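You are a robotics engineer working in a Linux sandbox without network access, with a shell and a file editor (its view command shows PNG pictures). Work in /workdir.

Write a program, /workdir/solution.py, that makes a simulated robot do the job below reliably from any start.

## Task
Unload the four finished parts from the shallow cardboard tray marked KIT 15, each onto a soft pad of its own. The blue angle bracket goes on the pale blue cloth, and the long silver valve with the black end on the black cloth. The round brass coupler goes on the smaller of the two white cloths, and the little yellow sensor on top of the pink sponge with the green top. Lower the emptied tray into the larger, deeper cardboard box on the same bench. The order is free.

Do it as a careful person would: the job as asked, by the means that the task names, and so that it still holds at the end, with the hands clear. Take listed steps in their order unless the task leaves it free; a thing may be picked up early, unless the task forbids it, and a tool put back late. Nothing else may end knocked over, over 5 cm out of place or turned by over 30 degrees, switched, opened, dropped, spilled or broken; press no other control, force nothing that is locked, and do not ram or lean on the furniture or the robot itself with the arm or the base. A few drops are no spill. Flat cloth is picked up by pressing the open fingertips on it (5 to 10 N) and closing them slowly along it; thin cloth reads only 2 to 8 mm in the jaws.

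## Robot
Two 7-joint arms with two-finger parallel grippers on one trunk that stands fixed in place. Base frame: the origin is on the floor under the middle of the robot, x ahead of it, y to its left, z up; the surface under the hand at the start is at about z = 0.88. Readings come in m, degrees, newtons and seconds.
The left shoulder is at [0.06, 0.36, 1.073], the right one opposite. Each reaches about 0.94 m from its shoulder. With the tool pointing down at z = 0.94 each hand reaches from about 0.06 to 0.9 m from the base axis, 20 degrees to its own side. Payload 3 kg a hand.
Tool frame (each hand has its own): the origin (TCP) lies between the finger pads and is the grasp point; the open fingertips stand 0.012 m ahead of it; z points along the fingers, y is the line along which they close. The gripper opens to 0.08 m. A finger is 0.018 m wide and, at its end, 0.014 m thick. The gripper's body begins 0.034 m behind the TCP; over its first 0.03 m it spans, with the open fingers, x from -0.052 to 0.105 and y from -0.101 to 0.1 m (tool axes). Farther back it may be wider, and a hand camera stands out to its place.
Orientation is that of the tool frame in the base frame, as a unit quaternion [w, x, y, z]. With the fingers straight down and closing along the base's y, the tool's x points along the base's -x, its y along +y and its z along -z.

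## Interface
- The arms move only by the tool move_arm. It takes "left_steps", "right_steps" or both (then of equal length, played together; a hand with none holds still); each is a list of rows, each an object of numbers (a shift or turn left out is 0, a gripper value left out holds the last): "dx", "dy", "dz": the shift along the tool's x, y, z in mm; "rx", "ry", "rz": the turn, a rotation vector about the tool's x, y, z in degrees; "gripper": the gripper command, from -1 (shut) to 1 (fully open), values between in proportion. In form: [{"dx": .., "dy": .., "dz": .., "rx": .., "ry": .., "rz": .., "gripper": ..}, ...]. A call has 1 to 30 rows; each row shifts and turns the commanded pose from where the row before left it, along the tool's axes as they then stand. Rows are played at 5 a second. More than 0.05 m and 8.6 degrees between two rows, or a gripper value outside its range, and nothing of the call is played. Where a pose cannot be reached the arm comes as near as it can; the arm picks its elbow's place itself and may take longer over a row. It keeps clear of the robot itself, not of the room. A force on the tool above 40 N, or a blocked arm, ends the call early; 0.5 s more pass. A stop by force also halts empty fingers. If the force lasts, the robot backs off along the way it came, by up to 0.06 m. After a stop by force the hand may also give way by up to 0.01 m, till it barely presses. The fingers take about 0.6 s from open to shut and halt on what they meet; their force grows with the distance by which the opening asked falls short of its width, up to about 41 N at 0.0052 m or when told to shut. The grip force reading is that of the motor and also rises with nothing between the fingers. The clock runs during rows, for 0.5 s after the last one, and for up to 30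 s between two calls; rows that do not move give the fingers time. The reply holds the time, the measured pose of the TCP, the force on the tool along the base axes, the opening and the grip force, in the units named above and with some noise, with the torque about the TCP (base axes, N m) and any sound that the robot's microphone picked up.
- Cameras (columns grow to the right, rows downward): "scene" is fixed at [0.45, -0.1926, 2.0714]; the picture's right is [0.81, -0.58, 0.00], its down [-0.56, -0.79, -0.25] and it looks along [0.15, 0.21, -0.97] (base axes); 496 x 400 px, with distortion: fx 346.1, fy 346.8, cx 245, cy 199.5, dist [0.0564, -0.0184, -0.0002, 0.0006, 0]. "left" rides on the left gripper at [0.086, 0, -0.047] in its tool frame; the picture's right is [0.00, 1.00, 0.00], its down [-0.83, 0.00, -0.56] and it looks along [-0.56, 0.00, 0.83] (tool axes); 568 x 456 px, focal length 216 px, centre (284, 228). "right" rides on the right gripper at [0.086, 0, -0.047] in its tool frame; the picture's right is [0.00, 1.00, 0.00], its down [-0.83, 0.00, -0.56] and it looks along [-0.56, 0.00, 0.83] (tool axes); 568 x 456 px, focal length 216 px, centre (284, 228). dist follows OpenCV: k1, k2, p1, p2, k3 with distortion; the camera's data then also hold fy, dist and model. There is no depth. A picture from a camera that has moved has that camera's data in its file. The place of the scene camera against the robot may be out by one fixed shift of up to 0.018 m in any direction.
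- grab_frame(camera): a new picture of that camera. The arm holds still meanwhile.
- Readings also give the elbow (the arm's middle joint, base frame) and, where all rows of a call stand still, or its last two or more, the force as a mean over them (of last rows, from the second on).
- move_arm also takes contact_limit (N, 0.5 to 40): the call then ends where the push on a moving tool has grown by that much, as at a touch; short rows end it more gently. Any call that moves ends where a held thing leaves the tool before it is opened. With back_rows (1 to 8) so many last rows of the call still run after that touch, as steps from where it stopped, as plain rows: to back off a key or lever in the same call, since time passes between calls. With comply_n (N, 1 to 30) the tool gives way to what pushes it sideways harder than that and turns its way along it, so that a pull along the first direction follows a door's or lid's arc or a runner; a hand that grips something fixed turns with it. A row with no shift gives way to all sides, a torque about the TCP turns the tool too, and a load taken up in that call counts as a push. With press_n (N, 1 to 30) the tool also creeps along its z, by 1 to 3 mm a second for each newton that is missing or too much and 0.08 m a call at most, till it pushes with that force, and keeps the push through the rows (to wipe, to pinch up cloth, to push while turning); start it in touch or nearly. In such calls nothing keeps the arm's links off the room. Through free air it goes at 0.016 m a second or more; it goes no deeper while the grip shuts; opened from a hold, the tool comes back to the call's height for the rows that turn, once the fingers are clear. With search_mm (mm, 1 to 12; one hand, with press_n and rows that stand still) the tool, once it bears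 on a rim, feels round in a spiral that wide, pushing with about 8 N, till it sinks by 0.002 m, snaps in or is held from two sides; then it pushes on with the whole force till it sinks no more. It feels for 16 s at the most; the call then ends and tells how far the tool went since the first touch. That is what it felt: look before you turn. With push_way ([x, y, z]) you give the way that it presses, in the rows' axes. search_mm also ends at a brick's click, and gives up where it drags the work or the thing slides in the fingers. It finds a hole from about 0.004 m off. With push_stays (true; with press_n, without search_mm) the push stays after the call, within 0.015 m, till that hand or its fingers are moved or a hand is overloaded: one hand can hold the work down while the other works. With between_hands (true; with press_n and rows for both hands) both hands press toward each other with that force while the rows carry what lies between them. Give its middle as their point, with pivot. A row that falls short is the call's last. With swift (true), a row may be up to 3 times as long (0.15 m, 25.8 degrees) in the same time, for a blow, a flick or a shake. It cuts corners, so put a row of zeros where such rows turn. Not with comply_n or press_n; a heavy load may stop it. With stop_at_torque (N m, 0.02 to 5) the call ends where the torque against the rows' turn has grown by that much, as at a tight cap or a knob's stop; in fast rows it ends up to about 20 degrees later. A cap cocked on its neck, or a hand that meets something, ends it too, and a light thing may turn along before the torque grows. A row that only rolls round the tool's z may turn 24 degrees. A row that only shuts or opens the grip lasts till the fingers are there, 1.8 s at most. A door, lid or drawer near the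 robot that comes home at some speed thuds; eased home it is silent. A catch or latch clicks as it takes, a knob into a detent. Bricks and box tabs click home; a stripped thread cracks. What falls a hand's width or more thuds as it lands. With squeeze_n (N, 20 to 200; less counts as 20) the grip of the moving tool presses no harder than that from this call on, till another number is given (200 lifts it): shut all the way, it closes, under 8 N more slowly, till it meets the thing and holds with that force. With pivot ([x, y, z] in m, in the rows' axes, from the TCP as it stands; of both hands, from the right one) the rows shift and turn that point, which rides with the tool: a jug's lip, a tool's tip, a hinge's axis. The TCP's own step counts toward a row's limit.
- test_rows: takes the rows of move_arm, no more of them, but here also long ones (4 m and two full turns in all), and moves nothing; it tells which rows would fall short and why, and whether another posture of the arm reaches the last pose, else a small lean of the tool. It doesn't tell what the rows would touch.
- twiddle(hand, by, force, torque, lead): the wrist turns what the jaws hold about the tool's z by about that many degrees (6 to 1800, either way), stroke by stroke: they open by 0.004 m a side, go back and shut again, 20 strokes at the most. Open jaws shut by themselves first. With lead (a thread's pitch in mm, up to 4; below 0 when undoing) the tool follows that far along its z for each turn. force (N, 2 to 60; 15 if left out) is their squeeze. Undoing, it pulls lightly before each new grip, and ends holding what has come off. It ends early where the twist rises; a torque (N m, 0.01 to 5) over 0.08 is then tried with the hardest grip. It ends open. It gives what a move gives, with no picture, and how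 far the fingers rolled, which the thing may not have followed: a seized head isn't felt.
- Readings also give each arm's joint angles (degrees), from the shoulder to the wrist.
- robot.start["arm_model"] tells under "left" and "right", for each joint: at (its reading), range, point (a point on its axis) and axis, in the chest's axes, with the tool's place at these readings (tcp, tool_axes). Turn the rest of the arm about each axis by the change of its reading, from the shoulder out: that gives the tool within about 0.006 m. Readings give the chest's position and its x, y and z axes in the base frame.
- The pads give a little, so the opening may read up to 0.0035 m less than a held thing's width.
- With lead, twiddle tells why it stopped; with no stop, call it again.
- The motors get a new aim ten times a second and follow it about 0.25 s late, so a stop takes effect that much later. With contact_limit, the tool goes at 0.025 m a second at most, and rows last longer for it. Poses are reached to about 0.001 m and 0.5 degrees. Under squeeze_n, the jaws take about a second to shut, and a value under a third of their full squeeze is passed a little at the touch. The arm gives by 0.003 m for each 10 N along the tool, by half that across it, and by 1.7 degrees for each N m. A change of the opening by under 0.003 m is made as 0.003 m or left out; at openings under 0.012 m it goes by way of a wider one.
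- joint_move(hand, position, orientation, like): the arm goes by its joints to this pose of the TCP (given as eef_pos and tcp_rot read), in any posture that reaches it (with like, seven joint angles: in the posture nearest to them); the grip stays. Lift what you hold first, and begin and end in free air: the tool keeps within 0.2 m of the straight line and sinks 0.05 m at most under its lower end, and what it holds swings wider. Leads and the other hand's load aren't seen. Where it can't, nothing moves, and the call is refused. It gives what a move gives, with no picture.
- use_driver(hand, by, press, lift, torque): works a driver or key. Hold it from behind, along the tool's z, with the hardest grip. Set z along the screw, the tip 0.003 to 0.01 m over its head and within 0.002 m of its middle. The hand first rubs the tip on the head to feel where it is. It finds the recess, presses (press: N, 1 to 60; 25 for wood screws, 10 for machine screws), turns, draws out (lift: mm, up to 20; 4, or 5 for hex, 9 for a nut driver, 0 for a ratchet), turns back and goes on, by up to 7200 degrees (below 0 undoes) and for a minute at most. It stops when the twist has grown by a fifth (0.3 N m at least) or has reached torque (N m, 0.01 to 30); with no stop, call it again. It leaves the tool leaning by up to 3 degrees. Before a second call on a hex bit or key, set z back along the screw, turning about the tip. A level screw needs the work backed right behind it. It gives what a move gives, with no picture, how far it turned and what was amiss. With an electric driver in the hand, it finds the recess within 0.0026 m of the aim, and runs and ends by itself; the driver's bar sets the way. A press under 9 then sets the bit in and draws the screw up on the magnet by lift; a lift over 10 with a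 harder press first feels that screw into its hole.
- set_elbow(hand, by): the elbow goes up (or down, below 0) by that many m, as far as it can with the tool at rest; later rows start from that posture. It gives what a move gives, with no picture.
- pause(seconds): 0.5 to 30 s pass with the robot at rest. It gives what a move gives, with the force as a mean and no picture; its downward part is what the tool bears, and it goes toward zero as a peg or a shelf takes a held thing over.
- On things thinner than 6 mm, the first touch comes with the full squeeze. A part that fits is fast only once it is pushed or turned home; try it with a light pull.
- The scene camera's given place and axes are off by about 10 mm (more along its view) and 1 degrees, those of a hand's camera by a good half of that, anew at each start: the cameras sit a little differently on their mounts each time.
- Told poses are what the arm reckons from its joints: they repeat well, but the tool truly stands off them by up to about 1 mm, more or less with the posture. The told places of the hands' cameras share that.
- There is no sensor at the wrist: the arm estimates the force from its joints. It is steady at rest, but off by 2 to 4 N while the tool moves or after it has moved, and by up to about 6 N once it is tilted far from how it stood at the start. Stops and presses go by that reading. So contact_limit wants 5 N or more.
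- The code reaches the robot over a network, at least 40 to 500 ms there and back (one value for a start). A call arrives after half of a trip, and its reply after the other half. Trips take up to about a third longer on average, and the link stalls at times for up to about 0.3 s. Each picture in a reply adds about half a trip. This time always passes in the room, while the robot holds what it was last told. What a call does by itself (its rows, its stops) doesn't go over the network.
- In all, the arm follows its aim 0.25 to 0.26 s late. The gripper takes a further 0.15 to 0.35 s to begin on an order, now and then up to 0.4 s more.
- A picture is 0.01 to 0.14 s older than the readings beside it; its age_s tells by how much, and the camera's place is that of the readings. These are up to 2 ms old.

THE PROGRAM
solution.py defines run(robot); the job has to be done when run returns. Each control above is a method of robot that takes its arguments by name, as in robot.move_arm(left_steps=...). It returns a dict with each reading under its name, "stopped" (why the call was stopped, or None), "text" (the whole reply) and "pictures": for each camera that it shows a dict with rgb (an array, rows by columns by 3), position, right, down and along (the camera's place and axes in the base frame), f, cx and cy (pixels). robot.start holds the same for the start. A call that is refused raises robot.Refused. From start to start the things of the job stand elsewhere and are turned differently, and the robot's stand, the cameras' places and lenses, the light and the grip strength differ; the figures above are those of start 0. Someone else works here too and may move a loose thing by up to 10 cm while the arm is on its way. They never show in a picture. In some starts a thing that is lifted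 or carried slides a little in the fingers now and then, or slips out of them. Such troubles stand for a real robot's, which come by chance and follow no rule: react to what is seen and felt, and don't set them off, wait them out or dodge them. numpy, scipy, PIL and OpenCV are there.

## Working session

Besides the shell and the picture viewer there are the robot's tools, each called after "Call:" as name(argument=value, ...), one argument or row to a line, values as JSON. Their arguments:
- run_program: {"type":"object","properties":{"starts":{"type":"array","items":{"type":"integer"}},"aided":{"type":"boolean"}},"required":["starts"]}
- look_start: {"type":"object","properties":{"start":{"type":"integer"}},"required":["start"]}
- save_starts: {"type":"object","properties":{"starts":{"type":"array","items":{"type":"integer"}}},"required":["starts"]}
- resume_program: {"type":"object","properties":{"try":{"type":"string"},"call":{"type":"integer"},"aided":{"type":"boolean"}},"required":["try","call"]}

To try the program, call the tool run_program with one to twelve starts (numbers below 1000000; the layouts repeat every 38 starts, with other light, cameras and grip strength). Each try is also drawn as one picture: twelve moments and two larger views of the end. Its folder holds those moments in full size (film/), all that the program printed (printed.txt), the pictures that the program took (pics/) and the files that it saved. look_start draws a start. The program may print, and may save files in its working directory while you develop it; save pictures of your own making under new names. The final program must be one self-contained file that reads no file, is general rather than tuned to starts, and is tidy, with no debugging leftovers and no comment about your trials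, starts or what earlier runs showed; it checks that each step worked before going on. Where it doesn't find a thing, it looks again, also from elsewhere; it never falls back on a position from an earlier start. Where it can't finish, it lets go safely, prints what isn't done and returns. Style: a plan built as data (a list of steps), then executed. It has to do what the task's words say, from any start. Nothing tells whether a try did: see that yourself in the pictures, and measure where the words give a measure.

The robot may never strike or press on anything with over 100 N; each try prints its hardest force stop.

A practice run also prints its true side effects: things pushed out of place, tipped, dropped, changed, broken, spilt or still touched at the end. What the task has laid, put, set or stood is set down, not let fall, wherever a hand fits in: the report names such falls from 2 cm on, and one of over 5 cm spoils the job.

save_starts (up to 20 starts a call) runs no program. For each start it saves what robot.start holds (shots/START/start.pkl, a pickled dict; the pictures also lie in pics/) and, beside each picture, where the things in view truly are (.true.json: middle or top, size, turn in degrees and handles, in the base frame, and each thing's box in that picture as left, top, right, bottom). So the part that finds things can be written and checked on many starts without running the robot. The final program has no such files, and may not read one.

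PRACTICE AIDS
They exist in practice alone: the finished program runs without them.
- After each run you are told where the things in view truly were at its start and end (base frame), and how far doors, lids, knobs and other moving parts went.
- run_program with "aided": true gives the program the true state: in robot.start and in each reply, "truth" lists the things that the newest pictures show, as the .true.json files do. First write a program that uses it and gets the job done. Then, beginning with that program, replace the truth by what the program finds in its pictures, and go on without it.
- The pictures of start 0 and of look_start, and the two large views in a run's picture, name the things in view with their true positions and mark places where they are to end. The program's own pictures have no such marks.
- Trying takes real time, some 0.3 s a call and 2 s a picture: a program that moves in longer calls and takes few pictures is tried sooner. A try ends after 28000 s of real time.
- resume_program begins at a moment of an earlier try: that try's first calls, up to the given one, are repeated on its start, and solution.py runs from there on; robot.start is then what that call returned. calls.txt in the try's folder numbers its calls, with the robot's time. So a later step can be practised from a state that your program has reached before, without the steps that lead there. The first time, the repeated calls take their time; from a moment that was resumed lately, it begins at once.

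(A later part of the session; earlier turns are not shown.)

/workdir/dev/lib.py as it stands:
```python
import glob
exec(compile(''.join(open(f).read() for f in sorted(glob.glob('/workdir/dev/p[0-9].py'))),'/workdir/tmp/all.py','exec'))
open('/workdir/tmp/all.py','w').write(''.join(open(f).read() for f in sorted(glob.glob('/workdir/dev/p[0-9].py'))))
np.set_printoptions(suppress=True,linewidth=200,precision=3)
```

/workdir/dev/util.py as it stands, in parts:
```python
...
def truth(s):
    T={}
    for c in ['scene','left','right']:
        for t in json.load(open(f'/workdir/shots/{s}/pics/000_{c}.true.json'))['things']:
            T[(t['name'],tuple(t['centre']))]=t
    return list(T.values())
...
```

```bash
cd /workdir && cat dev/p2.py
```

```text
# ------------------------------------------------------------------------------------------ vision

ANY = 9
# Each material as soft ranges (zero, full, full, zero) of its brightness against the bench's, of the
# strength and hue (degrees) of its log colour ratios, and of its cream tint.
MATERIALS = {
    'card': dict(strength=(0.1, 0.38, 0.8, 1.1), hue=(36, 48, 65, 72)),
    'blue': dict(strength=(0.15, 0.55, ANY, 10), hue=(195, 210, 255, 270)),
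    'yellow': dict(strength=(0.45, 0.9, ANY, 10), hue=(58, 66, 86, 96)),
    'brass': dict(strength=(0.3, 0.8, ANY, 10), hue=(42, 52, 76, 86)),
    'olive': dict(strength=(0.12, 0.6, ANY, 10), hue=(64, 71, 95, 110)),
    'green': dict(strength=(0.1, 0.45, ANY, 10), hue=(115, 132, 170, 190)),
    'pink': dict(strength=(0.1, 0.3, ANY, 10), hue=(300, 320, 370, 390)),
    'pale': dict(strength=(0.02, 0.11, 0.2, 0.35), hue=(180, 205, 255, 280), light=(0.6, 0.9, ANY, 10)),
    'silver': dict(strength=(-2, -1, 0.08, 0.42), light=(0.35, 0.75, ANY, 10)),
    'black': dict(strength=(-2, -1, 0.3, 0.9), light=(-2, -1, 0.3, 0.75)),
    'white': dict(strength=(-2, -1, 0.08, 0.14), cream=(-0.15, 0.4, ANY, 10)),
    'pad': dict(light=(-2, -1, 0.1, 0.9)),
}
NOMINAL_MOUNT = frame(np.array([[0, -0.8269, -0.5623], [1, 0, 0], [0, -0.5623, 0.8269]]), (0.086, 0, -0.047))
PAD_FACE = dict(x=0.0088, inner=0.0015, outer=0.0091, rear=-0.0065, tip=0.0093)

Marks = namedtuple('Marks', 'points normals targets offsets found')
Sighting = namedtuple('Sighting', 'pose match seen')


def colour_features(rgb):
    """Log brightness and the log ratios red : green and green : blue."""
    sharp, soft = (np.log(cv2.GaussianBlur(rgb.astype(np.float32), (0, 0), blur) + 4) for blur in (0.6, 1.1))
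    return np.dstack([sharp.max(2), soft[..., 0] - soft[..., 1], soft[..., 1] - soft[..., 2]])


def sample(image, pixels):
    flat = pixels.reshape(-1, pixels.shape[-2], 2).astype(np.float32)
    return cv2.remap(image, flat, None, cv2.INTER_LINEAR).reshape(pixels.shape[:-1])


class Camera:
    """What is learnt about one hand camera: how it sits on its mount, and what grey looks like to it."""

    def __init__(self):
        self.offset = np.zeros(6)
        self.grey = np.zeros(3, np.float32)

    def balance(self, views):
        pixels = np.concatenate([view.features[:280:4, ::4].reshape(-1, 3) for view in views])
        pixels = pixels[pixels[:, 0] > np.percentile(pixels[:, 0], 35)]
        for width in (0.25, 0.15, 0.08):
            self.grey = np.median(pixels[np.hypot(*(pixels - self.grey)[:, 1:].T) < width], 0)


class View:
    """One picture of a hand camera."""

    def __init__(self, picture, camera, opening):
        self.camera, self.opening = camera, opening
        self.told = frame(np.array([picture[k] for k in ('right', 'down', 'along')]).T, picture['position'])
        self.focal, self.centre = picture['f'], np.array([picture['cx'], picture['cy']])
        self.features = colour_features(picture['rgb'])
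        self.maps, self.mask = {}, None

    def pose(self, offset=None):
        return self.told @ twist(self.camera.offset if offset is None else offset)

    def tool(self):
        return self.told @ np.linalg.inv(NOMINAL_MOUNT)

    def project(self, points, offset=None):
        """Pixels of base-frame points; those behind the camera land far outside the picture."""
        pose = self.pose(offset)
        local = (points - pose[:3, 3]) @ pose[:3, :3]
        return local[..., :2] / np.maximum(local[..., 2:], 1e-4) * self.focal + self.centre

    def likeness(self, material):
        """How much each pixel looks like the material, from 0 to 1."""
        if material not in self.maps:
            light, red, yellow = np.moveaxis(self.features - self.camera.grey, 2, 0)
            values = dict(light=np.exp(light), strength=np.hypot(red, yellow), cream=light + 4 * (yellow - red),
                          hue=(np.degrees(np.arctan2(yellow, red)) - 30) % 360 + 30)
            grades = [np.interp(values[k], span, (0, 1, 1, 0)) for k, span in MATERIALS[material].items()]
            self.maps[material] = np.prod(grades, 0).astype(np.float32)
        return self.maps[material]

    def unobstructed(self):
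        """1 where the picture shows the room, 0 where it shows the hand itself."""
        if self.mask is None:
            self.mask = np.ones(self.features.shape[:2], np.float32)
            for solid in hand_outline(self.opening):
                pixels = self.project(apply(self.tool(), solid.corners)).clip(-3000, 3000)
                cv2.fillConvexPoly(self.mask, cv2.convexHull(pixels.astype(np.int32)), 0)
            self.mask = cv2.erode(self.mask, np.ones((7, 7)), borderValue=0)
        return self.mask

    def trace(self, material, points, directions, outward, reach):
        """Search across a model's outline, up to reach pixels, for where the material ends."""
        pixels = self.project(points)
        along = unit(self.project(points + 0.001 * directions) - pixels)
        normals = along[:, ::-1] * (1, -1)
        normals *= np.sign(((self.project(points + 0.001 * outward) - pixels) * normals).sum(1))[:, None]
        steps = np.arange(-reach - 3, reach + 3.1, 0.5)
        lines = pixels[:, None] + steps[:, None] * normals[:, None]
        profile = np.mean([sample(self.likeness(material), lines + k * along[:, None]) for k in (-1.5, 0, 1.5)], 0)
        kernel = np.array([[1, 2, 3, 3, 3, 2, 0, -2, -3, -3, -3, -2, -1]], np.float32) / 14
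        drops, steps = cv2.filter2D(profile, -1, kernel)[:, 6:-6], steps[6:-6]
        best = (drops * (1 - 0.3 * np.abs(steps) / reach)).argmax(1)
        rows, inner = np.arange(len(best)), best.clip(1, len(steps) - 2)
        before, peak, after = (drops[rows, inner + k] for k in (-1, 0, 1))
        offsets = steps[inner] + 0.25 * ((after - before) / np.maximum(2 * peak - before - after, 1e-6)).clip(-2, 2)
        found = (peak > 0.17) & (best == inner)
        return Marks(points, normals, pixels + offsets[:, None] * normals, offsets, found)


def hand_outline(opening):
    """The fingers and the body of a hand as its own camera sees them, in the tool frame."""
    half = opening * 500
    solids = [Solid('hand', (-20, 22), (-100, 100), (-42, -34))]
    for sign in (-1, 1):
        for inner, outer, z in ((-2, 15, (-10, 11)), (6, 21, (-20, -8)), (8, 27, (-34, -18))):
            solids.append(Solid('hand', (-11, 11), sorted((sign * (half + inner), sign * (half + outer))), z))
    return solids


def crossings(eye, points, pose, solid):
    """Where the sight lines enter a slightly shrunk solid, as a share of the way to the points (inf: nowhere)."""
    start = (eye - pose[:3, 3]) @ pose[:3, :3] - solid.centre
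    way = (points - eye) @ pose[:3, :3] + 1e-12
    half = np.maximum(solid.half - 0.001, 0.0003)
    near, far = (-np.sign(way) * half - start) / way, (np.sign(way) * half - start) / way
    return np.where((near.max(1) < far.min(1)) & (far.min(1) > 0), near.max(1), np.inf)


def outline_marks(view, shape, pose, others, reach):
    """Trace the part of a thing's outline that this view can show. Also gives the size of the whole outline."""
    eye, marks, total = view.pose()[:3, 3], [], 0
    for solid, edges in zip(shape.solids, shape.edges):
        points = apply(pose, edges[:, 0])
        directions, one, other = (edges[:, k] @ pose[:3, :3].T for k in (1, 2, 3))
        keep = (((eye - points) * one).sum(1) > 0) != (((eye - points) * other).sum(1) > 0)
        total += keep.sum()
        keep &= sample(view.unobstructed(), view.project(points).clip(-9, 2000)) > 0.99
        if not keep.any():
            continue
        for place, block in [(pose, s) for s in shape.solids if s is not solid] + others:
            entry = crossings(eye, points, place, block)
            keep &= entry == np.inf if block.material == solid.material else entry > 0.99
        if keep.any():
            marks.append(view.trace(solid.material, points[keep], directions[keep], (one + other)[keep], reach))
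    return (Marks(*map(np.concatenate, zip(*marks))) if marks else None), total


def misfit(view, marks, move=np.eye(4), offset=None):
    """Pixel distances between the moved outline and the edges that were found."""
    pixels = view.project(apply(move, marks.points[marks.found]), offset)
    return ((pixels - marks.targets[marks.found]) * marks.normals[marks.found]).sum(1)


def shifted(shape, pose, values):
    """The move by a shift and a rotation vector about the middle of a thing."""
    middle = frame(position=apply(pose, shape.middle[None])[0])
    return middle @ twist(values) @ np.linalg.inv(middle)


ON_PLANE, IN_SPACE = np.eye(6)[[0, 1, 5]], np.eye(6)


def fit(views, shape, pose, others=(), reaches=(9, 5, 3), freedoms=ON_PLANE):
    """Move a thing from a first guess till its outline lies on the edges in the pictures."""
    scale = np.repeat([0.01, 0.01 / shape.radius], 3)
    for reach in reaches:
        traced = [(view, outline_marks(view, shape, pose, list(others), reach)[0]) for view in views]
        traced = [(view, marks) for view, marks in traced if marks is not None]
        if sum(marks.found.sum() for _, marks in traced) < 8:
            break

        def errors(values):
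            move = shifted(shape, pose, values @ freedoms * scale)
            return np.concatenate([misfit(view, marks, move) for view, marks in traced] + [values])

        values = least_squares(errors, np.zeros(len(freedoms)), loss='cauchy', f_scale=reach / 3, max_nfev=8).x
        pose = shifted(shape, pose, values @ freedoms * scale) @ pose
    return judge(views, shape, pose, others)


def judge(views, shape, pose, others=()):
    """The share of the outline in view that lies on edges, and how much of the outline the best view shows."""
    hits = shown = seen = 0
    for view in views:
        marks, total = outline_marks(view, shape, pose, list(others), 4)
        if marks is not None:
            hits += (marks.found * np.exp(-(marks.offsets / 2.5) ** 2)).sum()
            shown += len(marks.found)
            seen = max(seen, len(marks.found) / total)
    return Sighting(pose, hits / (shown + 4), seen)


def guesses(views, shape, rest, area, floor, count):
    """Likely poses of a thing within an area (x from, x to, y from, y to), by matching its plan view."""
    cell = np.clip(shape.radius / 14, 0.0025, 0.01)
    rim = int(shape.radius * 1.2 / cell) + 4
    xs, ys = (np.arange(low - rim * cell, high + rim * cell, cell) for low, high in np.reshape(area, (2, 2)))
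    base = shape.lying(rest, 0, 0, floor)
    layers = []
    for solid in shape.solids:
        corners = apply(base, solid.corners)
        height = 0.85 * corners[:, 2].max() + 0.15 * corners[:, 2].min()
        grid = np.stack(np.broadcast_arrays(xs[None], ys[:, None], height), -1)
        total = weight = 0
        for view in views:
            pixels = view.project(grid).clip(-9, 2000)
            shown = sample(view.unobstructed(), pixels)
            total, weight = total + shown * (sample(view.likeness(solid.material), pixels) - 0.3), weight + shown
        layers.append((corners, total / np.maximum(weight, 1)))
    yaws = np.radians(np.arange(0, shape.period, 15))
    scores = np.zeros((len(yaws), len(ys), len(xs)), np.float32)
    for score, yaw in zip(scores, yaws):
        for corners, layer in layers:
            inside = np.zeros((2 * rim + 1,) * 2, np.float32)
            plan = (corners @ turn(Z, yaw).T)[:, :2] / cell + rim
            cv2.fillConvexPoly(inside, cv2.convexHull(np.round(plan).astype(np.int32)), 1)
            ring = cv2.dilate(inside, np.ones((7, 7))) - inside
            score += cv2.filter2D(layer, -1, inside / inside.sum() - 0.8 * ring / ring.sum())
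    scores, xs, ys = scores[:, rim:-rim, rim:-rim], xs[rim:-rim], ys[rim:-rim]
    poses = []
    for _ in range(count):
        k, row, column = np.unravel_index(scores.argmax(), scores.shape)
        if scores[k, row, column] < 0.12:
            break
        poses.append(shape.lying(turn(Z, yaws[k]) @ rest, xs[column], ys[row], floor))
        like = np.arange(k - 2, k + 3) % len(yaws)
        scores[like, max(row - 6, 0):row + 7, max(column - 6, 0):column + 7] = 0
    return poses


def pad_edges(opening):
    """The tip and outer edges of the black face of both finger pads: points, directions, outward."""
    face, rows = PAD_FACE, []
    for sign, share in product((-1, 1), np.linspace(0.2, 0.8, 5)):
        y = sign * (opening / 2 + face['inner'] + share * (face['outer'] - face['inner']))
        z = face['rear'] + share * (face['tip'] - face['rear'])
        rows += [((face['x'], y, face['tip']), Y, Z), ((face['x'], sign * (opening / 2 + face['outer']), z), Z, sign * Y)]
    return np.swapaxes(np.array(rows), 0, 1)


def pad_marks(view, reach):
    points, directions, outward = pad_edges(view.opening)
    tool = view.tool()
    return view.trace('pad', apply(tool, points), directions @ tool[:3, :3].T, outward @ tool[:3, :3].T, reach)


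def align_on_pads(camera, views):
    """A first estimate of the camera's shift on its mount, from where its pictures show the finger pads."""
    dark = cv2.GaussianBlur(np.mean([view.likeness('pad') for view in views], 0), (0, 0), 1.5)
    points, _, outward = pad_edges(views[0].opening)
    probes = np.concatenate([points + depth * outward for depth in (0.0015, -0.0015, -0.006)])
    probes, weights = apply(np.linalg.inv(NOMINAL_MOUNT), probes), np.repeat([-1, 1, 0.5], len(points))
    steps = np.arange(-0.024, 0.0241, 0.001)
    shifts = np.stack(np.meshgrid(steps, steps, 0, indexing='ij'), -1).reshape(-1, 3)
    best = []
    for depth in np.arange(-0.04, 0.0401, 0.002):
        local = probes - (shifts + depth * Z)[:, None]
        score = sample(dark, local[..., :2] / local[..., 2:] * views[0].focal + views[0].centre) @ weights
        best.append((score.max(), *shifts[score.argmax(), :2], depth))
    camera.offset = np.r_[max(best)[1:], 0, 0, 0]


def calibrate(cameras, views, things, blocks):
    """Refine the cameras' offsets and the things' poses together, on the pads and on the things' outlines."""
    names = list(things)
    for reach in (5, 3, 3):
        pads = [(view, pad_marks(view, reach)) for view in views]
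        traced = [(view, name, outline_marks(view, SHAPES[name], things[name], blocks(name), reach)[0])
                  for view in views for name in names]

        def unpack(values):
            offsets = dict(zip(cameras, values[:6 * len(cameras)].reshape(-1, 6) * 0.008))
            moves = values[6 * len(cameras):].reshape(-1, 3) * (0.01, 0.01, 0.1) @ ON_PLANE
            return offsets, {name: shifted(SHAPES[name], things[name], move) for name, move in zip(names, moves)}

        def errors(values):
            offsets, moves = unpack(values)
            return np.concatenate([misfit(view, marks, offset=offsets[view.camera]) for view, marks in pads]
                                  + [misfit(view, marks, moves[name], offsets[view.camera])
                                     for view, name, marks in traced if marks is not None] + [values])

        start = np.r_[np.concatenate([camera.offset for camera in cameras]) / 0.008, np.zeros(3 * len(names))]
        offsets, moves = unpack(least_squares(errors, start, loss='cauchy', f_scale=reach / 3, max_nfev=10).x)
        for camera in cameras:
            camera.offset = offsets[camera]
        things.update({name: moves[name] @ things[name] for name in names})
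    for view in views:
        view.mask = None
```

```bash
cd /workdir && cat dev/p3.py && cat dev/util.py && cat dev/t1.py
```

```text
# -------------------------------------------------------------------------------------------- arms

DOWN = np.diag([-1.0, 1.0, -1.0])
FULL_OPENING = 0.08
CEILING = 1.51
SWIVELS = np.radians([0, -30, 30])


class Trouble(Exception):
    """A step did not go as intended."""


def hand_spheres(opening):
    """Spheres (x, y, z, radius) that cover a hand, in its tool frame."""
    rows = []
    for sign, x in product((-1, 1), (-0.008, 0, 0.008)):
        rows.append((x, sign * (opening / 2 + 0.002), 0.011, 0.001))
        for z in np.linspace(0.011, -0.034, 10):
            rows.append((x, sign * (opening / 2 + np.interp(z, (-0.026, -0.006), (0.025, 0.0135))), z, 0.001))
    rows += [(x, y, -0.046, 0.012) for x in (-0.009, 0.009) for y in np.linspace(-0.09, 0.09, 16)]
    rows += [(0, y, z, 0.031) for y in np.linspace(-0.075, 0.075, 5) for z in (-0.07, -0.095)]
    rows += [(-0.036, y, z, 0.018) for y in (-0.008, 0.008) for z in (-0.062, -0.08)]
    rows += [(0.087, 0, -0.058, 0.024), (0.052, 0, -0.072, 0.014)]
    rows += [(x, y, -0.13, 0.03) for x in (-0.012, 0.012) for y in (-0.06, 0.06)]
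    return np.array(rows)


class Arm:
    """One arm: its kinematics, its latest readings and its basic moves."""

    def __init__(self, robot, side):
        self.robot, self.side, self.camera = robot, side, Camera()
        self.outward = 1 if side == 'left' else -1
        model = robot.start['arm_model'][side]
        chest = frame(np.array(robot.start['chest axes']).T, robot.start['chest position'])
        self.points = apply(chest, np.array(model['point']))
        self.axes = unit(np.array(model['axis']) @ chest[:3, :3].T)
        self.zero = np.radians(model['at'])
        self.low, self.high = np.radians(model['range']).T
        self.tool = chest @ frame(Rotation.from_matrix(np.array(model['tool_axes']).T).as_matrix(), model['tcp'])
        self.shoulder, bend, elbow, wrist = self.points[[1, 2, 3, 5]]
        across = -self.outward * self.axes[5]
        spheres = ([(1, self.shoulder + k * (bend - self.shoulder), 0.07) for k in (0, 0.35, 0.7)]
                   + [(2, elbow + k * self.axes[3], 0.06) for k in (-0.06, 0, 0.06)]
                   + [(4, elbow + k * (wrist - elbow), 0.06) for k in (0.15, 0.3, 0.45)]
                   + [(4, elbow + k * (wrist - elbow) + 0.075 * across, 0.05) for k in (0.55, 0.7, 0.85, 1)]
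                   + [(5, wrist + k * across, 0.055) for k in (0.025, -0.022)]
                   + [(5, self.tool[:3, 3] - k * self.tool[:3, 2], 0.048) for k in (0.125, 0.165, 0.205, 0.245)])
        self.owners, self.centres, self.radii = map(np.array, zip(*spheres))
        self.read(robot.start)

    def read(self, reply):
        w, x, y, z = reply[f'{self.side}_tcp_rot']
        self.pose = frame(Rotation.from_quat([x, y, z, w]).as_matrix(), reply[f'{self.side}_eef_pos'])
        self.joints = np.radians(reply[f'{self.side}_joint angles'])
        self.opening = reply[f'{self.side}_opening']
        self.stopped = reply['stopped']

    def links(self, joints):
        pose, poses = np.eye(4), []
        for k, (axis, point) in enumerate(zip(self.axes, self.points)):
            rotation = turn(axis, joints[..., k] - self.zero[k])
            pose = pose @ frame(rotation, point - rotation @ point)
            poses.append(pose)
        return np.stack(poses, -3)

    def tool_at(self, joints):
        return self.links(joints)[..., 6, :, :] @ self.tool

    def spheres_at(self, joints):
        links = self.links(joints)[..., self.owners, :, :]
        return np.einsum('...ij,...j->...i', links[..., :3, :3], self.centres) + links[..., :3, 3]

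    def first_guess(self, goals, swivels):
        """Elbow-up postures that face the goals, with the third joint at the given swivels."""
        joints = np.tile(np.radians([0, 20, 0, 90, 0, 75, 0]), (len(goals), 1))
        offset = goals[:, :3, 3] - self.shoulder
        joints[:, 0] = np.arctan2(offset[:, 1], offset[:, 0]) * self.axes[0, 2] - 0.6 * swivels
        joints[:, 2] = swivels
        left = np.linalg.inv(self.tool_at(joints)) @ goals
        roll = np.arctan2(left[:, 1, 0] - left[:, 0, 1], left[:, 0, 0] + left[:, 1, 1])
        joints[:, 6] = roll * np.sign(self.axes[6] @ self.tool[:3, 2])
        return joints

    def solve(self, goals, joints, steps=14):
        """Postures for the goals, with the third joint kept as given; also which of them are usable."""
        joints, free = joints.copy(), [0, 1, 3, 4, 5, 6]
        middle = (self.low[6] + self.high[6]) / 2
        for _ in range(steps):
            links = self.links(joints)
            tool = links[:, 6] @ self.tool
            axes = np.einsum('nkij,kj->nki', links[..., :3, :3], self.axes)
            points = np.einsum('nkij,kj->nki', links[..., :3, :3], self.points) + links[..., :3, 3]
            jacobian = np.concatenate([np.cross(axes, tool[:, None, :3, 3] - points), 0.3 * axes], -1)[:, free]
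            miss = np.c_[goals[:, :3, 3] - tool[:, :3, 3], 0.15 * np.cross(tool[:, :3, :3], goals[:, :3, :3], axis=1).sum(2)]
            step = np.linalg.solve(jacobian @ jacobian.transpose(0, 2, 1) + 5e-5 * np.eye(6), jacobian @ miss[..., None])[..., 0]
            joints[:, free] += step / np.maximum(1, np.abs(step).max(1, keepdims=True) / 0.5)
        joints[:, 6] = (joints[:, 6] - middle + np.pi) % (2 * np.pi) + middle - np.pi
        inside = np.minimum(joints - self.low, self.high - joints).min(1) > np.radians(6)
        return joints, inside & (np.linalg.norm(miss, axis=1) < 0.001) & (joints[:, 3] > np.radians(37))

    def strain(self, joints):
        """A cost for postures that are nearly stretched, near a joint's stop or swivelled."""
        degrees = np.degrees(joints)
        room = np.degrees(np.minimum(joints - self.low, self.high - joints)).min(1)
        return (shortfall(degrees[:, 3] - 32, 25) + shortfall(room, 20) + shortfall(np.abs(degrees[:, 5]), 25)
                + 0.3 * (degrees[:, 2] / 30) ** 2)

    def rows_to(self, goal, count):
        """Equal rows that lead from the present pose to the goal along a straight line."""
        step = (goal[:3, 3] - self.pose[:3, 3]) / count
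        spin = Rotation.from_matrix(self.pose[:3, :3].T @ goal[:3, :3]).as_rotvec() / count
        shifts = [step @ self.pose[:3, :3] @ Rotation.from_rotvec(k * spin).as_matrix() for k in range(count)]
        return [dict(zip(('dx', 'dy', 'dz', 'rx', 'ry', 'rz'), np.r_[1000 * shift, np.degrees(spin)].tolist()))
                for shift in shifts]

    def play(self, rows, **options):
        for first in range(0, len(rows), 30):
            self.read(self.robot.move_arm(**{f'{self.side}_steps': rows[first:first + 30]}, **options))
            if self.stopped:
                break

    def line(self, goal, speed=0.08, **options):
        """Move straight to the goal. Tells whether the move ran to its end."""
        distance, angle = gap(self.pose, goal)
        self.play(self.rows_to(goal, int(max(distance / (speed / 5), np.degrees(angle) / 5)) + 1), **options)
        return not self.stopped and gap(self.pose, goal)[0] < 0.008

    def swing(self, joints):
        """Move by the joints to a posture."""
        goal = self.tool_at(joints)
        x, y, z, w = Rotation.from_matrix(goal[:3, :3]).as_quat().tolist()
        try:
            self.read(self.robot.joint_move(hand=self.side, position=goal[:3, 3].tolist(), orientation=[w, x, y, z],
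                                            like=np.degrees(joints).tolist()))
        except self.robot.Refused as refusal:
            raise Trouble(f'the {self.side} arm refused a move: {refusal}') from None
        if self.stopped or gap(self.pose, goal)[0] > 0.01:
            raise Trouble(f'the {self.side} arm did not arrive: {self.stopped}')

    def set_fingers(self, opening):
        self.play([{'gripper': float(np.clip(2 * opening / FULL_OPENING - 1, -1, 1))}])

    def look(self):
        return View(self.robot.grab_frame(camera=self.side)['pictures'][self.side], self.camera, self.opening)


# ---------------------------------------------------------------------------------------- planning

# Where a thing may be gripped, in its own frame: the solid, a point, the closing direction, the width (mm).
Site = namedtuple('Site', 'block point axis width')
SITES = {
    'bracket': [Site(1, (0, 22.5, 30), Y, 5), Site(0, (0, -10, 2.5), Z, 5), Site(1, (0, 22.5, 20), X, 60)],
    'valve': [Site(0, (-2, 0, 14), Y, 26), Site(0, (-2, 0, 15), Z, 30)],
    'coupler': [Site(1, (0, 0, 29), turn(Z, a) @ X, 25) for a in np.radians(range(0, 180, 15))],
    'sensor': [Site(0, (-6, 0, 11), Y, 26), Site(0, (-6, 0, 11), Z, 22)],
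    'tray': [Site(1, (0, -88, 35), Y, 4), Site(2, (0, 88, 35), Y, 4),
             Site(3, (-118, 0, 35), X, 4), Site(4, (118, 0, 35), X, 4)],
}
LEANS = np.radians([0, 10, 18, 25, 32, 40, 50, -10, -20, -30, -40])
FURNITURE_MARGIN = 0.008

# A grip, a set-down or a viewpoint: the tool's pose, and the posture at which the way down to it begins.
Stance = namedtuple('Stance', 'cost arm pose above')
# What a hand holds or is about to hold: the thing's pose in the tool frame, its width and the opening around it.
Hold = namedtuple('Hold', 'name inside width opening')


def shortfall(value, wanted):
    return (np.maximum(wanted - value, 0) / wanted) ** 2


def heading(pose):
    return np.arctan2(pose[1, 0], pose[0, 0])


class Room:
    """The bench and the given things on it, for measuring clearances."""

    def __init__(self, things, other_arm=None):
        self.blocks = [(pose, block, FURNITURE_MARGIN if name == 'mixer' else 0)
                       for name, pose in things.items() for block in SHAPES[name].blocks if 'cloth' not in name]
        self.other = other_arm and (np.r_[other_arm.spheres_at(other_arm.joints), apply(other_arm.pose, HAND_HULL)],
                                    np.r_[other_arm.radii, np.full(len(HAND_HULL), 0.06)])

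    def clearance(self, centres, radii, floor=BENCH):
        """For each set of spheres, the least distance to anything (the last two axes run over the spheres)."""
        least = np.minimum(centres[..., 2] - floor, CEILING - centres[..., 2])
        low, high = centres.reshape(-1, 3).min(0), centres.reshape(-1, 3).max(0)
        for pose, block, margin in self.blocks:
            corners = apply(pose, block.corners)
            if np.maximum(corners.min(0) - high, low - corners.max(0)).max() < 0.12:
                outside = np.abs((centres - pose[:3, 3]) @ pose[:3, :3] - block.centre) - block.half
                distance = np.linalg.norm(np.maximum(outside, 0), axis=-1) + np.minimum(outside.max(-1), 0)
                least = np.minimum(least, distance - margin)
        return (least - radii).min(-1)

    def arm_clearance(self, arm, joints):
        centres = arm.spheres_at(joints)
        least = self.clearance(centres, arm.radii)
        if self.other:
            mine = np.concatenate([centres, apply(arm.tool_at(joints), HAND_HULL)], -2)
            apart = np.linalg.norm(mine[..., None, :] - self.other[0], axis=-1) - self.other[1] - 0.08
            least = np.minimum(least, apart.min((-1, -2)))
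        return least


HAND_HULL = np.array([(0, -0.06, -0.06), (0, 0.06, -0.06), (0.06, 0, -0.06), (0, 0, -0.02)])


def surface_points(hold):
    """Points along the edges of a held thing, in the tool frame."""
    shape = SHAPES[hold.name]
    edges = np.concatenate([block.edges()[::2, 0] for block in shape.blocks])
    return apply(hold.inside, np.r_[shape.corners, edges])


def best_stance(arm, room, poses, costs, rise, opening, reach=1):
    """The cheapest of the tool poses that the arm can reach, coming straight down from rise above it."""
    flange = poses[:, :3, 3] - 0.207 * poses[:, :3, 2]
    usable = np.linalg.norm(flange - arm.shoulder, axis=1) < 0.81
    if not usable.any():
        return None, None
    index, hand = np.flatnonzero(usable), hand_spheres(opening)
    heights = np.linspace(0, rise, 4)[:, None, None, None] * Z
    clear = room.clearance(apply(poses[index], hand[:, :3]) + heights, hand[:, 3]).min(0)
    index, clear = index[clear > 0.001], clear[clear > 0.001]
    if not len(index):
        return None, None
    index, clear, swivels = np.tile(index, len(SWIVELS)), np.tile(clear, len(SWIVELS)), np.repeat(SWIVELS, len(index))
    low, reached = arm.solve(poses[index], arm.first_guess(poses[index], swivels))
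    index, clear, low = index[reached], clear[reached], low[reached]
    if not len(index):
        return None, None
    above, reached = arm.solve(raised(poses[index], rise), low, 8)
    free = np.minimum(room.arm_clearance(arm, low), room.arm_clearance(arm, above))
    total = (costs[index] + 2 * shortfall(clear, 0.007) + 3 * shortfall(free, 0.04) + arm.strain(above)
             + 0.04 * np.abs(above - arm.joints).sum(1))
    total[~reached | (free < 0.006) | (np.abs(above - low).max(1) > 0.7)] = np.inf
    best = total.argmin()
    if total[best] == np.inf:
        return None, None
    return Stance(total[best], arm, poses[index[best]], above[best]), index[best]


def grips(arm, room, name, pose, rise):
    """The best ways for an arm to grip a thing as it lies, one for each lean of the tool, cheapest first."""
    shape, found = SHAPES[name], {}
    for number, site in enumerate(SITES[name]):
        axis, width = pose[:3, :3] @ site.axis, site.width / 1000
        if abs(axis[2]) > 0.25:
            continue
        point = apply(pose, np.array([site.point]) / 1000)[0]
        top = apply(pose, shape.blocks[site.block].corners)[:, 2].max()
        bottom = apply(pose, shape.corners)[:, 2].min()
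        for sign, lean in product((1, -1), LEANS):
            upright = turn(Z, np.arctan2(-sign * axis[0], sign * axis[1])) @ DOWN
            key = (lean, number, sign) if name == 'tray' else lean
            found.setdefault(key, []).extend(
                (frame(upright @ turn(Y, lean), (*point[:2], max(top - depth, bottom + 0.0185))), cost, width)
                for depth, cost in GRIP_DEPTHS[name])
    options = []
    for key, rows in found.items():
        best = None
        for width, (play, penalty) in product({row[2] for row in rows}, ((0.01, 0), (0.006, 0.4))):
            poses, costs = (np.array(column) for column in zip(*[row[:2] for row in rows if row[2] == width]))
            costs = costs + penalty + (np.arccos(-poses[:, 2, 2].clip(-1, 1)) / 0.6) ** 2
            opening = min(width + 2 * play, FULL_OPENING)
            stance, _ = best_stance(arm, room, poses, costs, rise, opening)
            if stance and (not best or stance.cost < best[0].cost):
                best = stance, Hold(name, np.linalg.inv(stance.pose) @ pose, width, opening)
        options += [best] if best else []
    return sorted(options, key=lambda option: option[0].cost)
import pickle,json,numpy as np,cv2
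from scipy.spatial.transform import Rotation as Rot
def load(s): return pickle.load(open(f'/workdir/shots/{s}/start.pkl','rb'))
def truth(s):
    T={}
    for c in ['scene','left','right']:
        for t in json.load(open(f'/workdir/shots/{s}/pics/000_{c}.true.json'))['things']:
            T[(t['name'],tuple(t['centre']))]=t
    return list(T.values())
def q2R(q): return Rot.from_quat([q[1],q[2],q[3],q[0]]).as_matrix()
def crop(rgb,x0,y0,x1,y1,k=5,gain=1.0,grid=10):
    im=np.clip(rgb[y0:y1,x0:x1,::-1].astype(float)*gain,0,255).astype(np.uint8)
    im=cv2.resize(im,None,fx=k,fy=k,interpolation=cv2.INTER_CUBIC)
    if grid:
      for x in range((x0//grid+1)*grid,x1,grid):
        X=int((x-x0+.5)*k); cv2.line(im,(X,0),(X,6),(0,255,255),1)
        if x%(2*grid)==0: cv2.putText(im,str(x),(X-12,18),0,0.4,(0,255,255),1)
      for y in range((y0//grid+1)*grid,y1,grid):
        Y=int((y-y0+.5)*k); cv2.line(im,(0,Y),(6,Y),(0,255,255),1); cv2.putText(im,str(y),(8,Y+4),0,0.4,(0,255,255),1)
    return im
from scipy.optimize import least_squares
def camR(p): return np.stack([p['right'],p['down'],p['along']],1)
def proj(p,P,e=np.zeros(6)):
    R=camR(p); c=np.array(p['position'])+R@e[:3]; R=R@Rot.from_rotvec(e[3:]).as_matrix()
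    q=(np.asarray(P,float)-c)@R; x=q[...,:2]/q[...,2:]
    if 'dist' in p:
        k1,k2,p1,p2,k3=p['dist']; r2=(x**2).sum(-1,keepdims=True); a,b=x[...,:1],x[...,1:]
        x=x*(1+k1*r2+k2*r2**2+k3*r2**3)+np.concatenate([2*p1*a*b+p2*(r2+2*a*a),p1*(r2+2*b*b)+2*p2*a*b],-1)
    return x*[p['f'],p.get('fy',p['f'])]+[p['cx'],p['cy']]
def corners(t):
    if 'size' in t:
        g=np.array([[a,b,c] for a in(-.5,.5) for b in(-.5,.5) for c in(-.5,.5)])*t['size']
        P=g@Rot.from_euler('z',t['yaw'],degrees=True).as_matrix().T+t['centre']
        P[:,2]=np.where(g[:,2]<0,*t['foot_top_z']); return P
    return np.array(t['corners'])
def truecam(p,things):
    H,W=p['rgb'].shape[:2]
    ts=[t for t in things if t['name'] in('test square','kit box','shipping box','angle bracket','solenoid valve','proximity sensor','air coupler') and 'box' in t]
    def res(e):
        r=[]
        for t in ts:
            u=proj(p,corners(t),e); b=np.array(t['box'],float)
            m=np.r_[u.min(0),u.max(0)]; ok=(b>1)&(b<[W-1,H-1,W-1,H-1])
            w=1 if t['name'] in('test square','kit box','shipping box') else 0.3
            r+=list(w*(m-b)[ok])
        return np.r_[r,e[:3]/0.03,e[3:]/0.03]
    s=least_squares(res,np.zeros(6),loss='soft_l1',f_scale=0.5,x_scale=0.01)
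    return s.x,s.fun[:-6]
from scipy.ndimage import map_coordinates
def edgecam(p,things,e0=np.zeros(6),ranges=(14,9,6,4,3,2)):
    H,W=p['rgb'].shape[:2]
    A=[];B=[];K=[]
    for t in things:
        if t['name']=='test square': C=np.array(t['corners'])+[0,0,.0005]; k=0
        elif t['name'] in('kit box','shipping box'):
            c=corners(t); C=c[[1,3,7,5]]; k=1
        else: continue
        ctr=C.mean(0)
        for i in range(4):
            a,b=C[i],C[(i+1)%4]; n=(a+b)/2-ctr; n/=np.linalg.norm(n)
            low=k==1 and n@(np.array(p['position'])-a)>0
            if low and n@(np.array(p['position'])-a)<0.03: continue
            for s in np.linspace(.08,.92,12):
                x=a+s*(b-a)
                if low: x[2]=0.88
                A.append(x);B.append(x+n*0.002);K.append((b-a)*0.01)
    A,B,K=map(np.array,(A,B,K))
    im=cv2.GaussianBlur(np.log(p['rgb'].astype(np.float32)+12),(0,0),0.8)
    F=np.dstack([im.mean(2)*0.7,(im[...,0]-im[...,2])*1.5])
    e=e0.copy()
    for L in ranges:
        u=proj(p,A,e); t=proj(p,A+K,e)-u; t/=np.linalg.norm(t,axis=1)[:,None]; n=np.c_[t[:,1],-t[:,0]]
        ok=((A-p['position'])@p['along']>0.05)&(u[:,0]>3)&(u[:,0]<W-4)&(u[:,1]>3)&(u[:,1]<(H-4 if 'dist' in p else 285))
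        s=np.arange(-L-1,L+1.01,.25); S=u[:,None]+s[None,:,None]*n[:,None]
        v=np.stack([sum(map_coordinates(F[...,c],[S[...,1]+o*t[:,None,1],S[...,0]+o*t[:,None,0]],order=1,mode='nearest') for o in(-2,0,2))/3 for c in range(2)],-1)
        g=np.linalg.norm(v[:,8:]-v[:,:-8],axis=-1); j=g.argmax(1); d=s[4:-4][j]; ok&=(g.max(1)>0.06)&(abs(d)<L)
        tg=u+d[:,None]*n
        f=lambda e:np.r_[((proj(p,A[ok],e)-tg[ok])*n[ok]).sum(1),e[:3]/0.008,e[3:]/0.008]
        r=least_squares(f,e,loss='cauchy',f_scale=max(.5,L/5),x_scale=0.01); e=r.x
    return e,r.fun[:-6]
def box(x0,x1,y0,y1,z0,z1): return np.array([[x,y,z] for z in(z0,z1) for x,y in((x0,y0),(x1,y0),(x1,y1),(x0,y1))],float)
def prism(cx,cy,r,z0,z1,n=12): 
    a=np.arange(n)*2*np.pi/n; return np.array([[cx+r*np.cos(t),cy+r*np.sin(t),z] for z in(z0,z1) for t in a])
def wire(im,p,P,e,o=(0,0),k=1,col=(0,255,0)):
    n=len(P)//2
    for i in range(n):
        for a,b in((i,(i+1)%n),(n+i,n+(i+1)%n))+(((i,i+n),) if n<7 else ()):
            X=P[a]+np.linspace(0,1,25)[:,None]*(P[b]-P[a]); X=X[(X-p['position'])@p['along']>0.03]
            if len(X)>1: cv2.polylines(im,[(((proj(p,X,e)-o+.5)*k-.5)*16).clip(-1e6,1e6).astype(np.int32)],False,col,1,cv2.LINE_AA,4)
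def place(P,c,yaw): return P@Rot.from_euler('z',yaw,degrees=True).as_matrix().T+c
import sys; sys.path.insert(0,'/workdir/dev')
import util as U, pickle,time
from lib import *
L=pickle.load(open('/workdir/runs/003_start0/log.pkl','rb')); e=pickle.load(open('/workdir/tmp/e0.pkl','rb'))[:6]
P=[r['pictures']['right'] for r in L if 'right' in r['pictures']]
cam=Camera(); cam.offset=e; del P[9:11]
V=[View(p,cam,.0801) for p in P]
cam.balance([V[0],V[9],V[10],V[11]])
keys=['outer','tip']
for reach in(5,3,3):
    M=[(v,pad_marks(v,reach)) for v in V]
    def res(z):
        PAD_FACE.update(zip(keys,z)); return np.concatenate([misfit(v,m._replace(points=apply(v.tool(),pad_edges(v.opening)[0]))) for v,m in M])
    s=least_squares(res,[PAD_FACE[k] for k in keys],loss='cauchy',x_scale=.001); res(s.x); print(s.x*1000,np.median(abs(s.fun)),len(s.fun))
k=np.array([1e3]*3+[57.3]*3)
align_on_pads(cam,V[:3]); print(cam.offset*k,e*k)
O=[];ims=[]
for s in range(28):
    d=U.load(s)
    for h in('left','right'):
        c=Camera(); v=View(d['pictures'][h],c,d[h+'_opening']); c.balance([v]); align_on_pads(c,[v]); calibrate([c],[v],{},None); O.append(c.offset*k)
        im=U.crop(d['pictures'][h]['rgb'],100,260,480,400,1,1.5,0); m=pad_marks(v,3)
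        for u,f in zip(v.project(m.points),m.found): cv2.circle(im,tuple((u-[100,260]+.5).astype(int)),1,(0,255,0) if f else (0,0,255),-1)
        ims.append(im)
O=np.array(O); print(O.mean(0),O.std(0),abs(O).max(0))
cv2.imwrite('/workdir/tmp/a.png',np.vstack([np.hstack(ims[i:i+5]) for i in range(0,55,5)]))
```

View /workdir/start0/pics/000_scene.png

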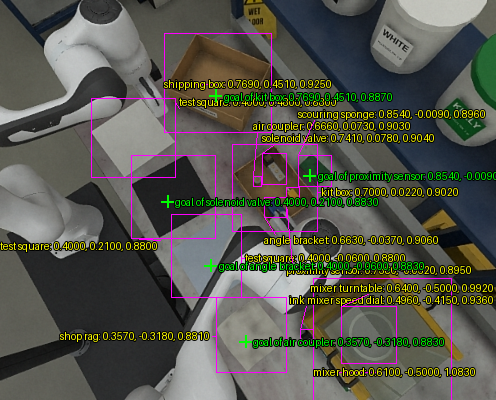

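```bash
cd /workdir && cat solution.py | head -150; python -c "
import sys; sys.path.insert(0,'dev')
import util as U
for t in U.truth(0): print(t)
"
```

```text
import numpy as np, cv2, pickle, time
from scipy.spatial.transform import Rotation as Rot
DOWN=np.diag([-1.,1,-1])
def q2R(q): return Rot.from_quat([q[1],q[2],q[3],q[0]]).as_matrix()
def R2q(R):
    q=Rot.from_matrix(R).as_quat(); return [float(q[3]),float(q[0]),float(q[1]),float(q[2])]
def ori(yaw=0,pitch=0,roll=0):
    return Rot.from_euler('z',yaw,degrees=True).as_matrix()@DOWN@Rot.from_euler('yx',[pitch,roll],degrees=True).as_matrix()
class Bot:
    def __init__(s,robot):
        s.r=robot; s.last=robot.start; s.log=[]
        s.cmd={h:(np.array(s.last[h+'_eef_pos']),q2R(s.last[h+'_tcp_rot'])) for h in('left','right')}
    def rows(s,h,p,R,step=0.04,ang=7):
        p0,R0=s.cmd[h]; p=np.array(p,float)
        rv=Rot.from_matrix(R0.T@R).as_rotvec()
        n=max(1,int(np.ceil(max(np.linalg.norm(p-p0)/step,np.degrees(np.linalg.norm(rv))/ang))))
        out=[];Rc=R0
        for i in range(n):
            d=Rc.T@(p-p0)/n*1000; r=np.degrees(rv/n)
            out.append(dict(dx=float(d[0]),dy=float(d[1]),dz=float(d[2]),rx=float(r[0]),ry=float(r[1]),rz=float(r[2])))
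            Rc=Rc@Rot.from_rotvec(rv/n).as_matrix()
        return out
    def go(s,h,p,R,step=0.04,ang=7,**k):
        rows=s.rows(h,p,R,step,ang)
        for i in range(0,len(rows),30):
            t=time.time()
            s.last=s.r.move_arm(**{h+'_steps':rows[i:i+30]},**k)
            print('go',h,np.round(p,3),s.last[h+'_eef_pos'],s.last['stopped'],s.last['time_s'],s.last[h+'_wrist_force'],s.last[h+'_opening'],s.last[h+'_joint angles'],round(time.time()-t,1),list(s.last.get('pictures',{})))
            if s.last['stopped']: break
        s.cmd[h]=(np.array(s.last[h+'_eef_pos']),q2R(s.last[h+'_tcp_rot']))
        return s.last
    def grip(s,h,g,n=3,**k):
        s.last=s.r.move_arm(**{h+'_steps':[dict(gripper=g)]*n},**k)
        print('grip',h,g,s.last[h+'_opening'],s.last[h+'_gripper_force'],s.last['time_s'])
    def pic(s,c):
        t=time.time()
        r=s.r.grab_frame(camera=c); s.log.append({k:v for k,v in r.items()})
        print('pic',c,round(time.time()-t,1))
        return r
    def save(s): pickle.dump(s.log,open('log.pkl','wb'))
import numpy as np
from scipy.spatial.transform import Rotation


def turn(axis, angle):
    """Rotation matrices about one axis, for an angle or an array of angles (radians)."""
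    x, y, z = axis
    k = np.array([[0, -z, y], [z, 0, -x], [-y, x, 0]], float)
    angle = np.asarray(angle, float)[..., None, None]
    return np.eye(3) + np.sin(angle) * k + (1 - np.cos(angle)) * (k @ k)


def frame(rotation=np.eye(3), position=(0, 0, 0)):
    rotation, position = np.asarray(rotation, float), np.asarray(position, float)
    pose = np.zeros(np.broadcast_shapes(rotation.shape[:-2], position.shape[:-1]) + (4, 4))
    pose[..., :3, :3], pose[..., :3, 3], pose[..., 3, 3] = rotation, position, 1
    return pose


def apply(pose, points):
    return points @ np.swapaxes(pose[..., :3, :3], -1, -2) + pose[..., None, :3, 3]


class Kin:
    def __init__(self, start, side):
        model = start['arm_model'][side]
        chest = frame(np.array(start['chest axes']).T, start['chest position'])
        self.points = apply(chest, np.array(model['point']))
        axes = np.array(model['axis']) @ chest[:3, :3].T
        self.axes = axes / np.linalg.norm(axes, axis=1)[:, None]
        self.zero = np.radians(model['at'])
        self.low, self.high = np.radians(model['range']).T
        self.tool = chest @ frame(Rotation.from_matrix(np.array(model['tool_axes']).T).as_matrix(), model['tcp'])
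        self.side = side

    def links(self, q):
        pose, out = np.eye(4), []
        for i in range(7):
            rotation = turn(self.axes[i], q[..., i] - self.zero[i])
            pose = pose @ frame(rotation, self.points[i] - rotation @ self.points[i])
            out.append(pose)
        return np.stack(out, -3)

    def fk(self, q):
        return self.links(q)[..., 6, :, :] @ self.tool

    def solve(self, goals, q, steps=25):
        q = np.array(np.broadcast_to(q, (len(goals), 7)))
        free = [0, 1, 3, 4, 5, 6]
        for _ in range(steps):
            links = self.links(q)
            tool = links[:, 6] @ self.tool
            axes = np.einsum('nkij,kj->nki', links[..., :3, :3], self.axes)
            points = np.einsum('nkij,kj->nki', links[..., :3, :3], self.points) + links[..., :3, 3]
            jac = np.concatenate([np.cross(axes, tool[:, None, :3, 3] - points), 0.3 * axes], -1)[:, free]
            twist = Rotation.from_matrix(goals[:, :3, :3] @ tool[:, :3, :3].transpose(0, 2, 1)).as_rotvec()
            miss = np.c_[goals[:, :3, 3] - tool[:, :3, 3], 0.3 * twist]
            step = np.linalg.solve(jac @ jac.transpose(0, 2, 1) + 1e-4 * np.eye(6), jac @ miss[..., None])[..., 0]
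            q[:, free] += step / np.maximum(1, np.abs(step).max(1, keepdims=True) / 0.5)
            q[:, 6] = (q[:, 6] - self.low[6] + 0.28) % (2 * np.pi) + self.low[6] - 0.28
        return q, np.linalg.norm(miss, axis=1)
def jm(b,K,h,p,R,q3=0):
    q0=np.radians(b.last[h+'_joint angles']); s=np.radians([0,20,q3,90,0,80,0.])
    q,e=K[h].solve(frame(R,p)[None],s)
    t=time.time();t0=b.last['time_s']
    try:
        b.last=b.r.joint_move(hand=h,position=[float(x) for x in p],orientation=R2q(R),like=[float(x) for x in np.degrees(q[0])])
    except b.r.Refused as x: print('refused',x); return
    b.cmd[h]=(np.array(p,float),R)
    qq=np.radians(b.last[h+'_joint angles'])
    print('jm',h,p,b.last[h+'_eef_pos'],np.round(np.degrees(q[0]),1),b.last[h+'_joint angles'],'e',e.round(4),'dt',round(b.last['time_s']-t0,1),'dq',np.degrees(abs(q[0]-q0)).max().round(),'fkerr',np.round(K[h].fk(qq)[:3,3]-b.last[h+'_eef_pos'],4),b.last['stopped'],round(time.time()-t,1),b.last[h+'_wrist_force'])
def run(robot):
    b=Bot(robot); K={h:Kin(robot.start,h) for h in('left','right')}
    def pic(c):
        r=b.pic(c); b.log[-1]['state']={k:v for k,v in b.last.items() if k not in('pictures','truth')}
    jm(b,K,'right',[0.5,-0.15,1.15],ori(0)); print(b.last['text'][-400:])
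    jm(b,K,'left',[0.5,0.2,1.1],ori(-90,-40)); pic('left'); pic('scene')
    jm(b,K,'right',[0.5,-0.1,1.1],ori(90)); pic('left')
    jm(b,K,'right',[0.5,-0.1,1.1],ori(180)); pic('left'); pic('scene')
    jm(b,K,'right',[0.5,-0.1,1.1],ori(0)); pic('left')
    jm(b,K,'right',[0.5,-0.1,1.1],ori(0),35); pic('scene')
    jm(b,K,'left',[0.35,0.42,1.18],ori(0))
    jm(b,K,'right',[0.85,-0.01,1.0],ori(200,28)); pic('right'); pic('scene')
    b.go('right',[0.85,-0.01,0.96],ori(200,28),contact_limit=6)
    b.go('right',[0.85,-0.01,0.914],ori(200,28),step=0.002,contact_limit=6); print(b.last['text'][:300]); pic('right')
    b.grip('right',-1)
    b.go('right',[0.85,-0.01,1.0],ori(200,28))
    b.go('right',[0.85,-0.01,0.93],ori(200,28),contact_limit=6)
    b.go('right',[0.85,-0.01,0.91],ori(200,28),step=0.002,contact_limit=6); print(b.last['text'][:300])
    b.go('right',[0.85,-0.01,1.0],ori(200,28))
    jm(b,K,'right',[0.45,-0.15,1.0],ori(0)); pic('right')
    b.save()
{'name': 'angle bracket', 'centre': [0.663, -0.037, 0.906], 'size': [0.06, 0.05, 0.045], 'yaw': 90.0, 'tilt': 0, 'foot_top_z': [0.884, 0.929], 'box': [352, 177, 400, 203]}
{'name': 'test square', 'centre': [0.4, -0.06, 0.88], 'corners': [[0.287, -0.166, 0.88], [0.507, -0.173, 0.88], [0.513, 0.047, 0.88], [0.293, 0.053, 0.88]], 'top_z': 0.88, 'own_corners': [[0.293, 0.053, 0.88], [0.287, -0.166, 0.88], [0.507, -0.173, 0.88], [0.513, 0.047, 0.88]], 'lies_open': 1.0, 'box': [301, 0, 482, 97]}
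{'name': 'solenoid valve', 'centre': [0.741, 0.078, 0.904], 'size': [0.104, 0.03, 0.04], 'yaw': 90.0, 'tilt': 0, 'foot_top_z': [0.884, 0.924], 'box': [391, 218, 457, 243]}
{'name': 'test square', 'centre': [0.4, 0.21, 0.88], 'corners': [[0.28, 0.111, 0.88], [0.499, 0.091, 0.88], [0.519, 0.31, 0.88], [0.3, 0.33, 0.88]], 'top_z': 0.88, 'own_corners': [[0.3, 0.33, 0.88], [0.28, 0.111, 0.88], [0.499, 0.091, 0.88], [0.519, 0.31, 0.88]], 'lies_open': 1.0, 'box': [479, 0, 568, 95]}
{'name': 'air coupler', 'centre': [0.666, 0.073, 0.903], 'size': [0.027, 0.024, 0.038], 'yaw': 90.0, 'tilt': 0, 'foot_top_z': [0.884, 0.922], 'box': [420, 185, 449, 208]}
{'name': 'shop rag', 'centre': [0.357, -0.318, 0.881], 'corners': [[0.276, -0.243, 0.881], [0.285, -0.4, 0.881], [0.442, -0.394, 0.881], [0.433, -0.237, 0.881]], 'top_z': 0.881, 'own_corners': [[0.442, -0.394, 0.881], [0.433, -0.237, 0.881], [0.276, -0.243, 0.881], [0.285, -0.4, 0.881]], 'lies_open': 1.0, 'box': [124, 0, 254, 38]}
{'name': 'proximity sensor', 'centre': [0.738, -0.032, 0.895], 'size': [0.054, 0.026, 0.022], 'yaw': 90.0, 'tilt': 0, 'foot_top_z': [0.884, 0.906], 'box': [351, 218, 381, 234]}
{'name': 'scouring sponge', 'centre': [0.854, -0.009, 0.896], 'corners': [[0.818, 0.032, 0.897], [0.83, -0.057, 0.909], [0.89, -0.049, 0.897], [0.878, 0.04, 0.883]], 'top_z': 0.912, 'box': [344, 254, 391, 283]}
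{'name': 'kit box', 'centre': [0.7, 0.022, 0.902], 'size': [0.24, 0.18, 0.045], 'yaw': 90.0, 'tilt': 0, 'foot_top_z': [0.88, 0.925], 'box': [330, 160, 497, 255]}
{'name': 'shipping box', 'centre': [0.769, 0.451, 0.925], 'size': [0.3, 0.24, 0.09], 'yaw': -61.0, 'tilt': 0, 'foot_top_z': [0.88, 0.97], 'box': [504, 198, 568, 318]}
{'name': 'mixer hood', 'centre': [0.61, -0.5, 1.083], 'handles': [[0.494, -0.5, 1.08]], 'moves': 'turns', 'axis': [0.0, 1.0, 0.0], 'pivot': [0.76, -0.5, 1.135], 'now': -0.0, 'shut_open': [0.0, 80.0], 'box': [0, 122, 172, 344]}
{'name': 'ink mixer speed dial', 'centre': [0.496, -0.415, 0.936], 'handles': [[0.489, -0.415, 0.936]], 'moves': 'turns', 'axis': [1.0, 0.0, 0.0], 'pivot': [0.509, -0.415, 0.936], 'now': -0.0, 'shut_open': [0.0, 60.0], 'box': [101, 69, 131, 99]}
{'name': 'mixer turntable', 'centre': [0.64, -0.5, 0.992], 'moves': 'turns', 'axis': [0.0, 0.0, 1.0], 'pivot': [0.64, -0.5, 0.98], 'now': 0.0, 'shut_open': [0.0, 360.0], 'box': [0, 154, 133, 257]}
{'name': 'test square', 'centre': [0.4, 0.48, 0.88], 'corners': [[0.285, 0.585, 0.88], [0.295, 0.365, 0.88], [0.515, 0.375, 0.88], [0.505, 0.595, 0.88]], 'top_z': 0.88, 'own_corners': [[0.285, 0.585, 0.88], [0.295, 0.365, 0.88], [0.515, 0.375, 0.88], [0.505, 0.595, 0.88]], 'lies_open': 1.0}
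```

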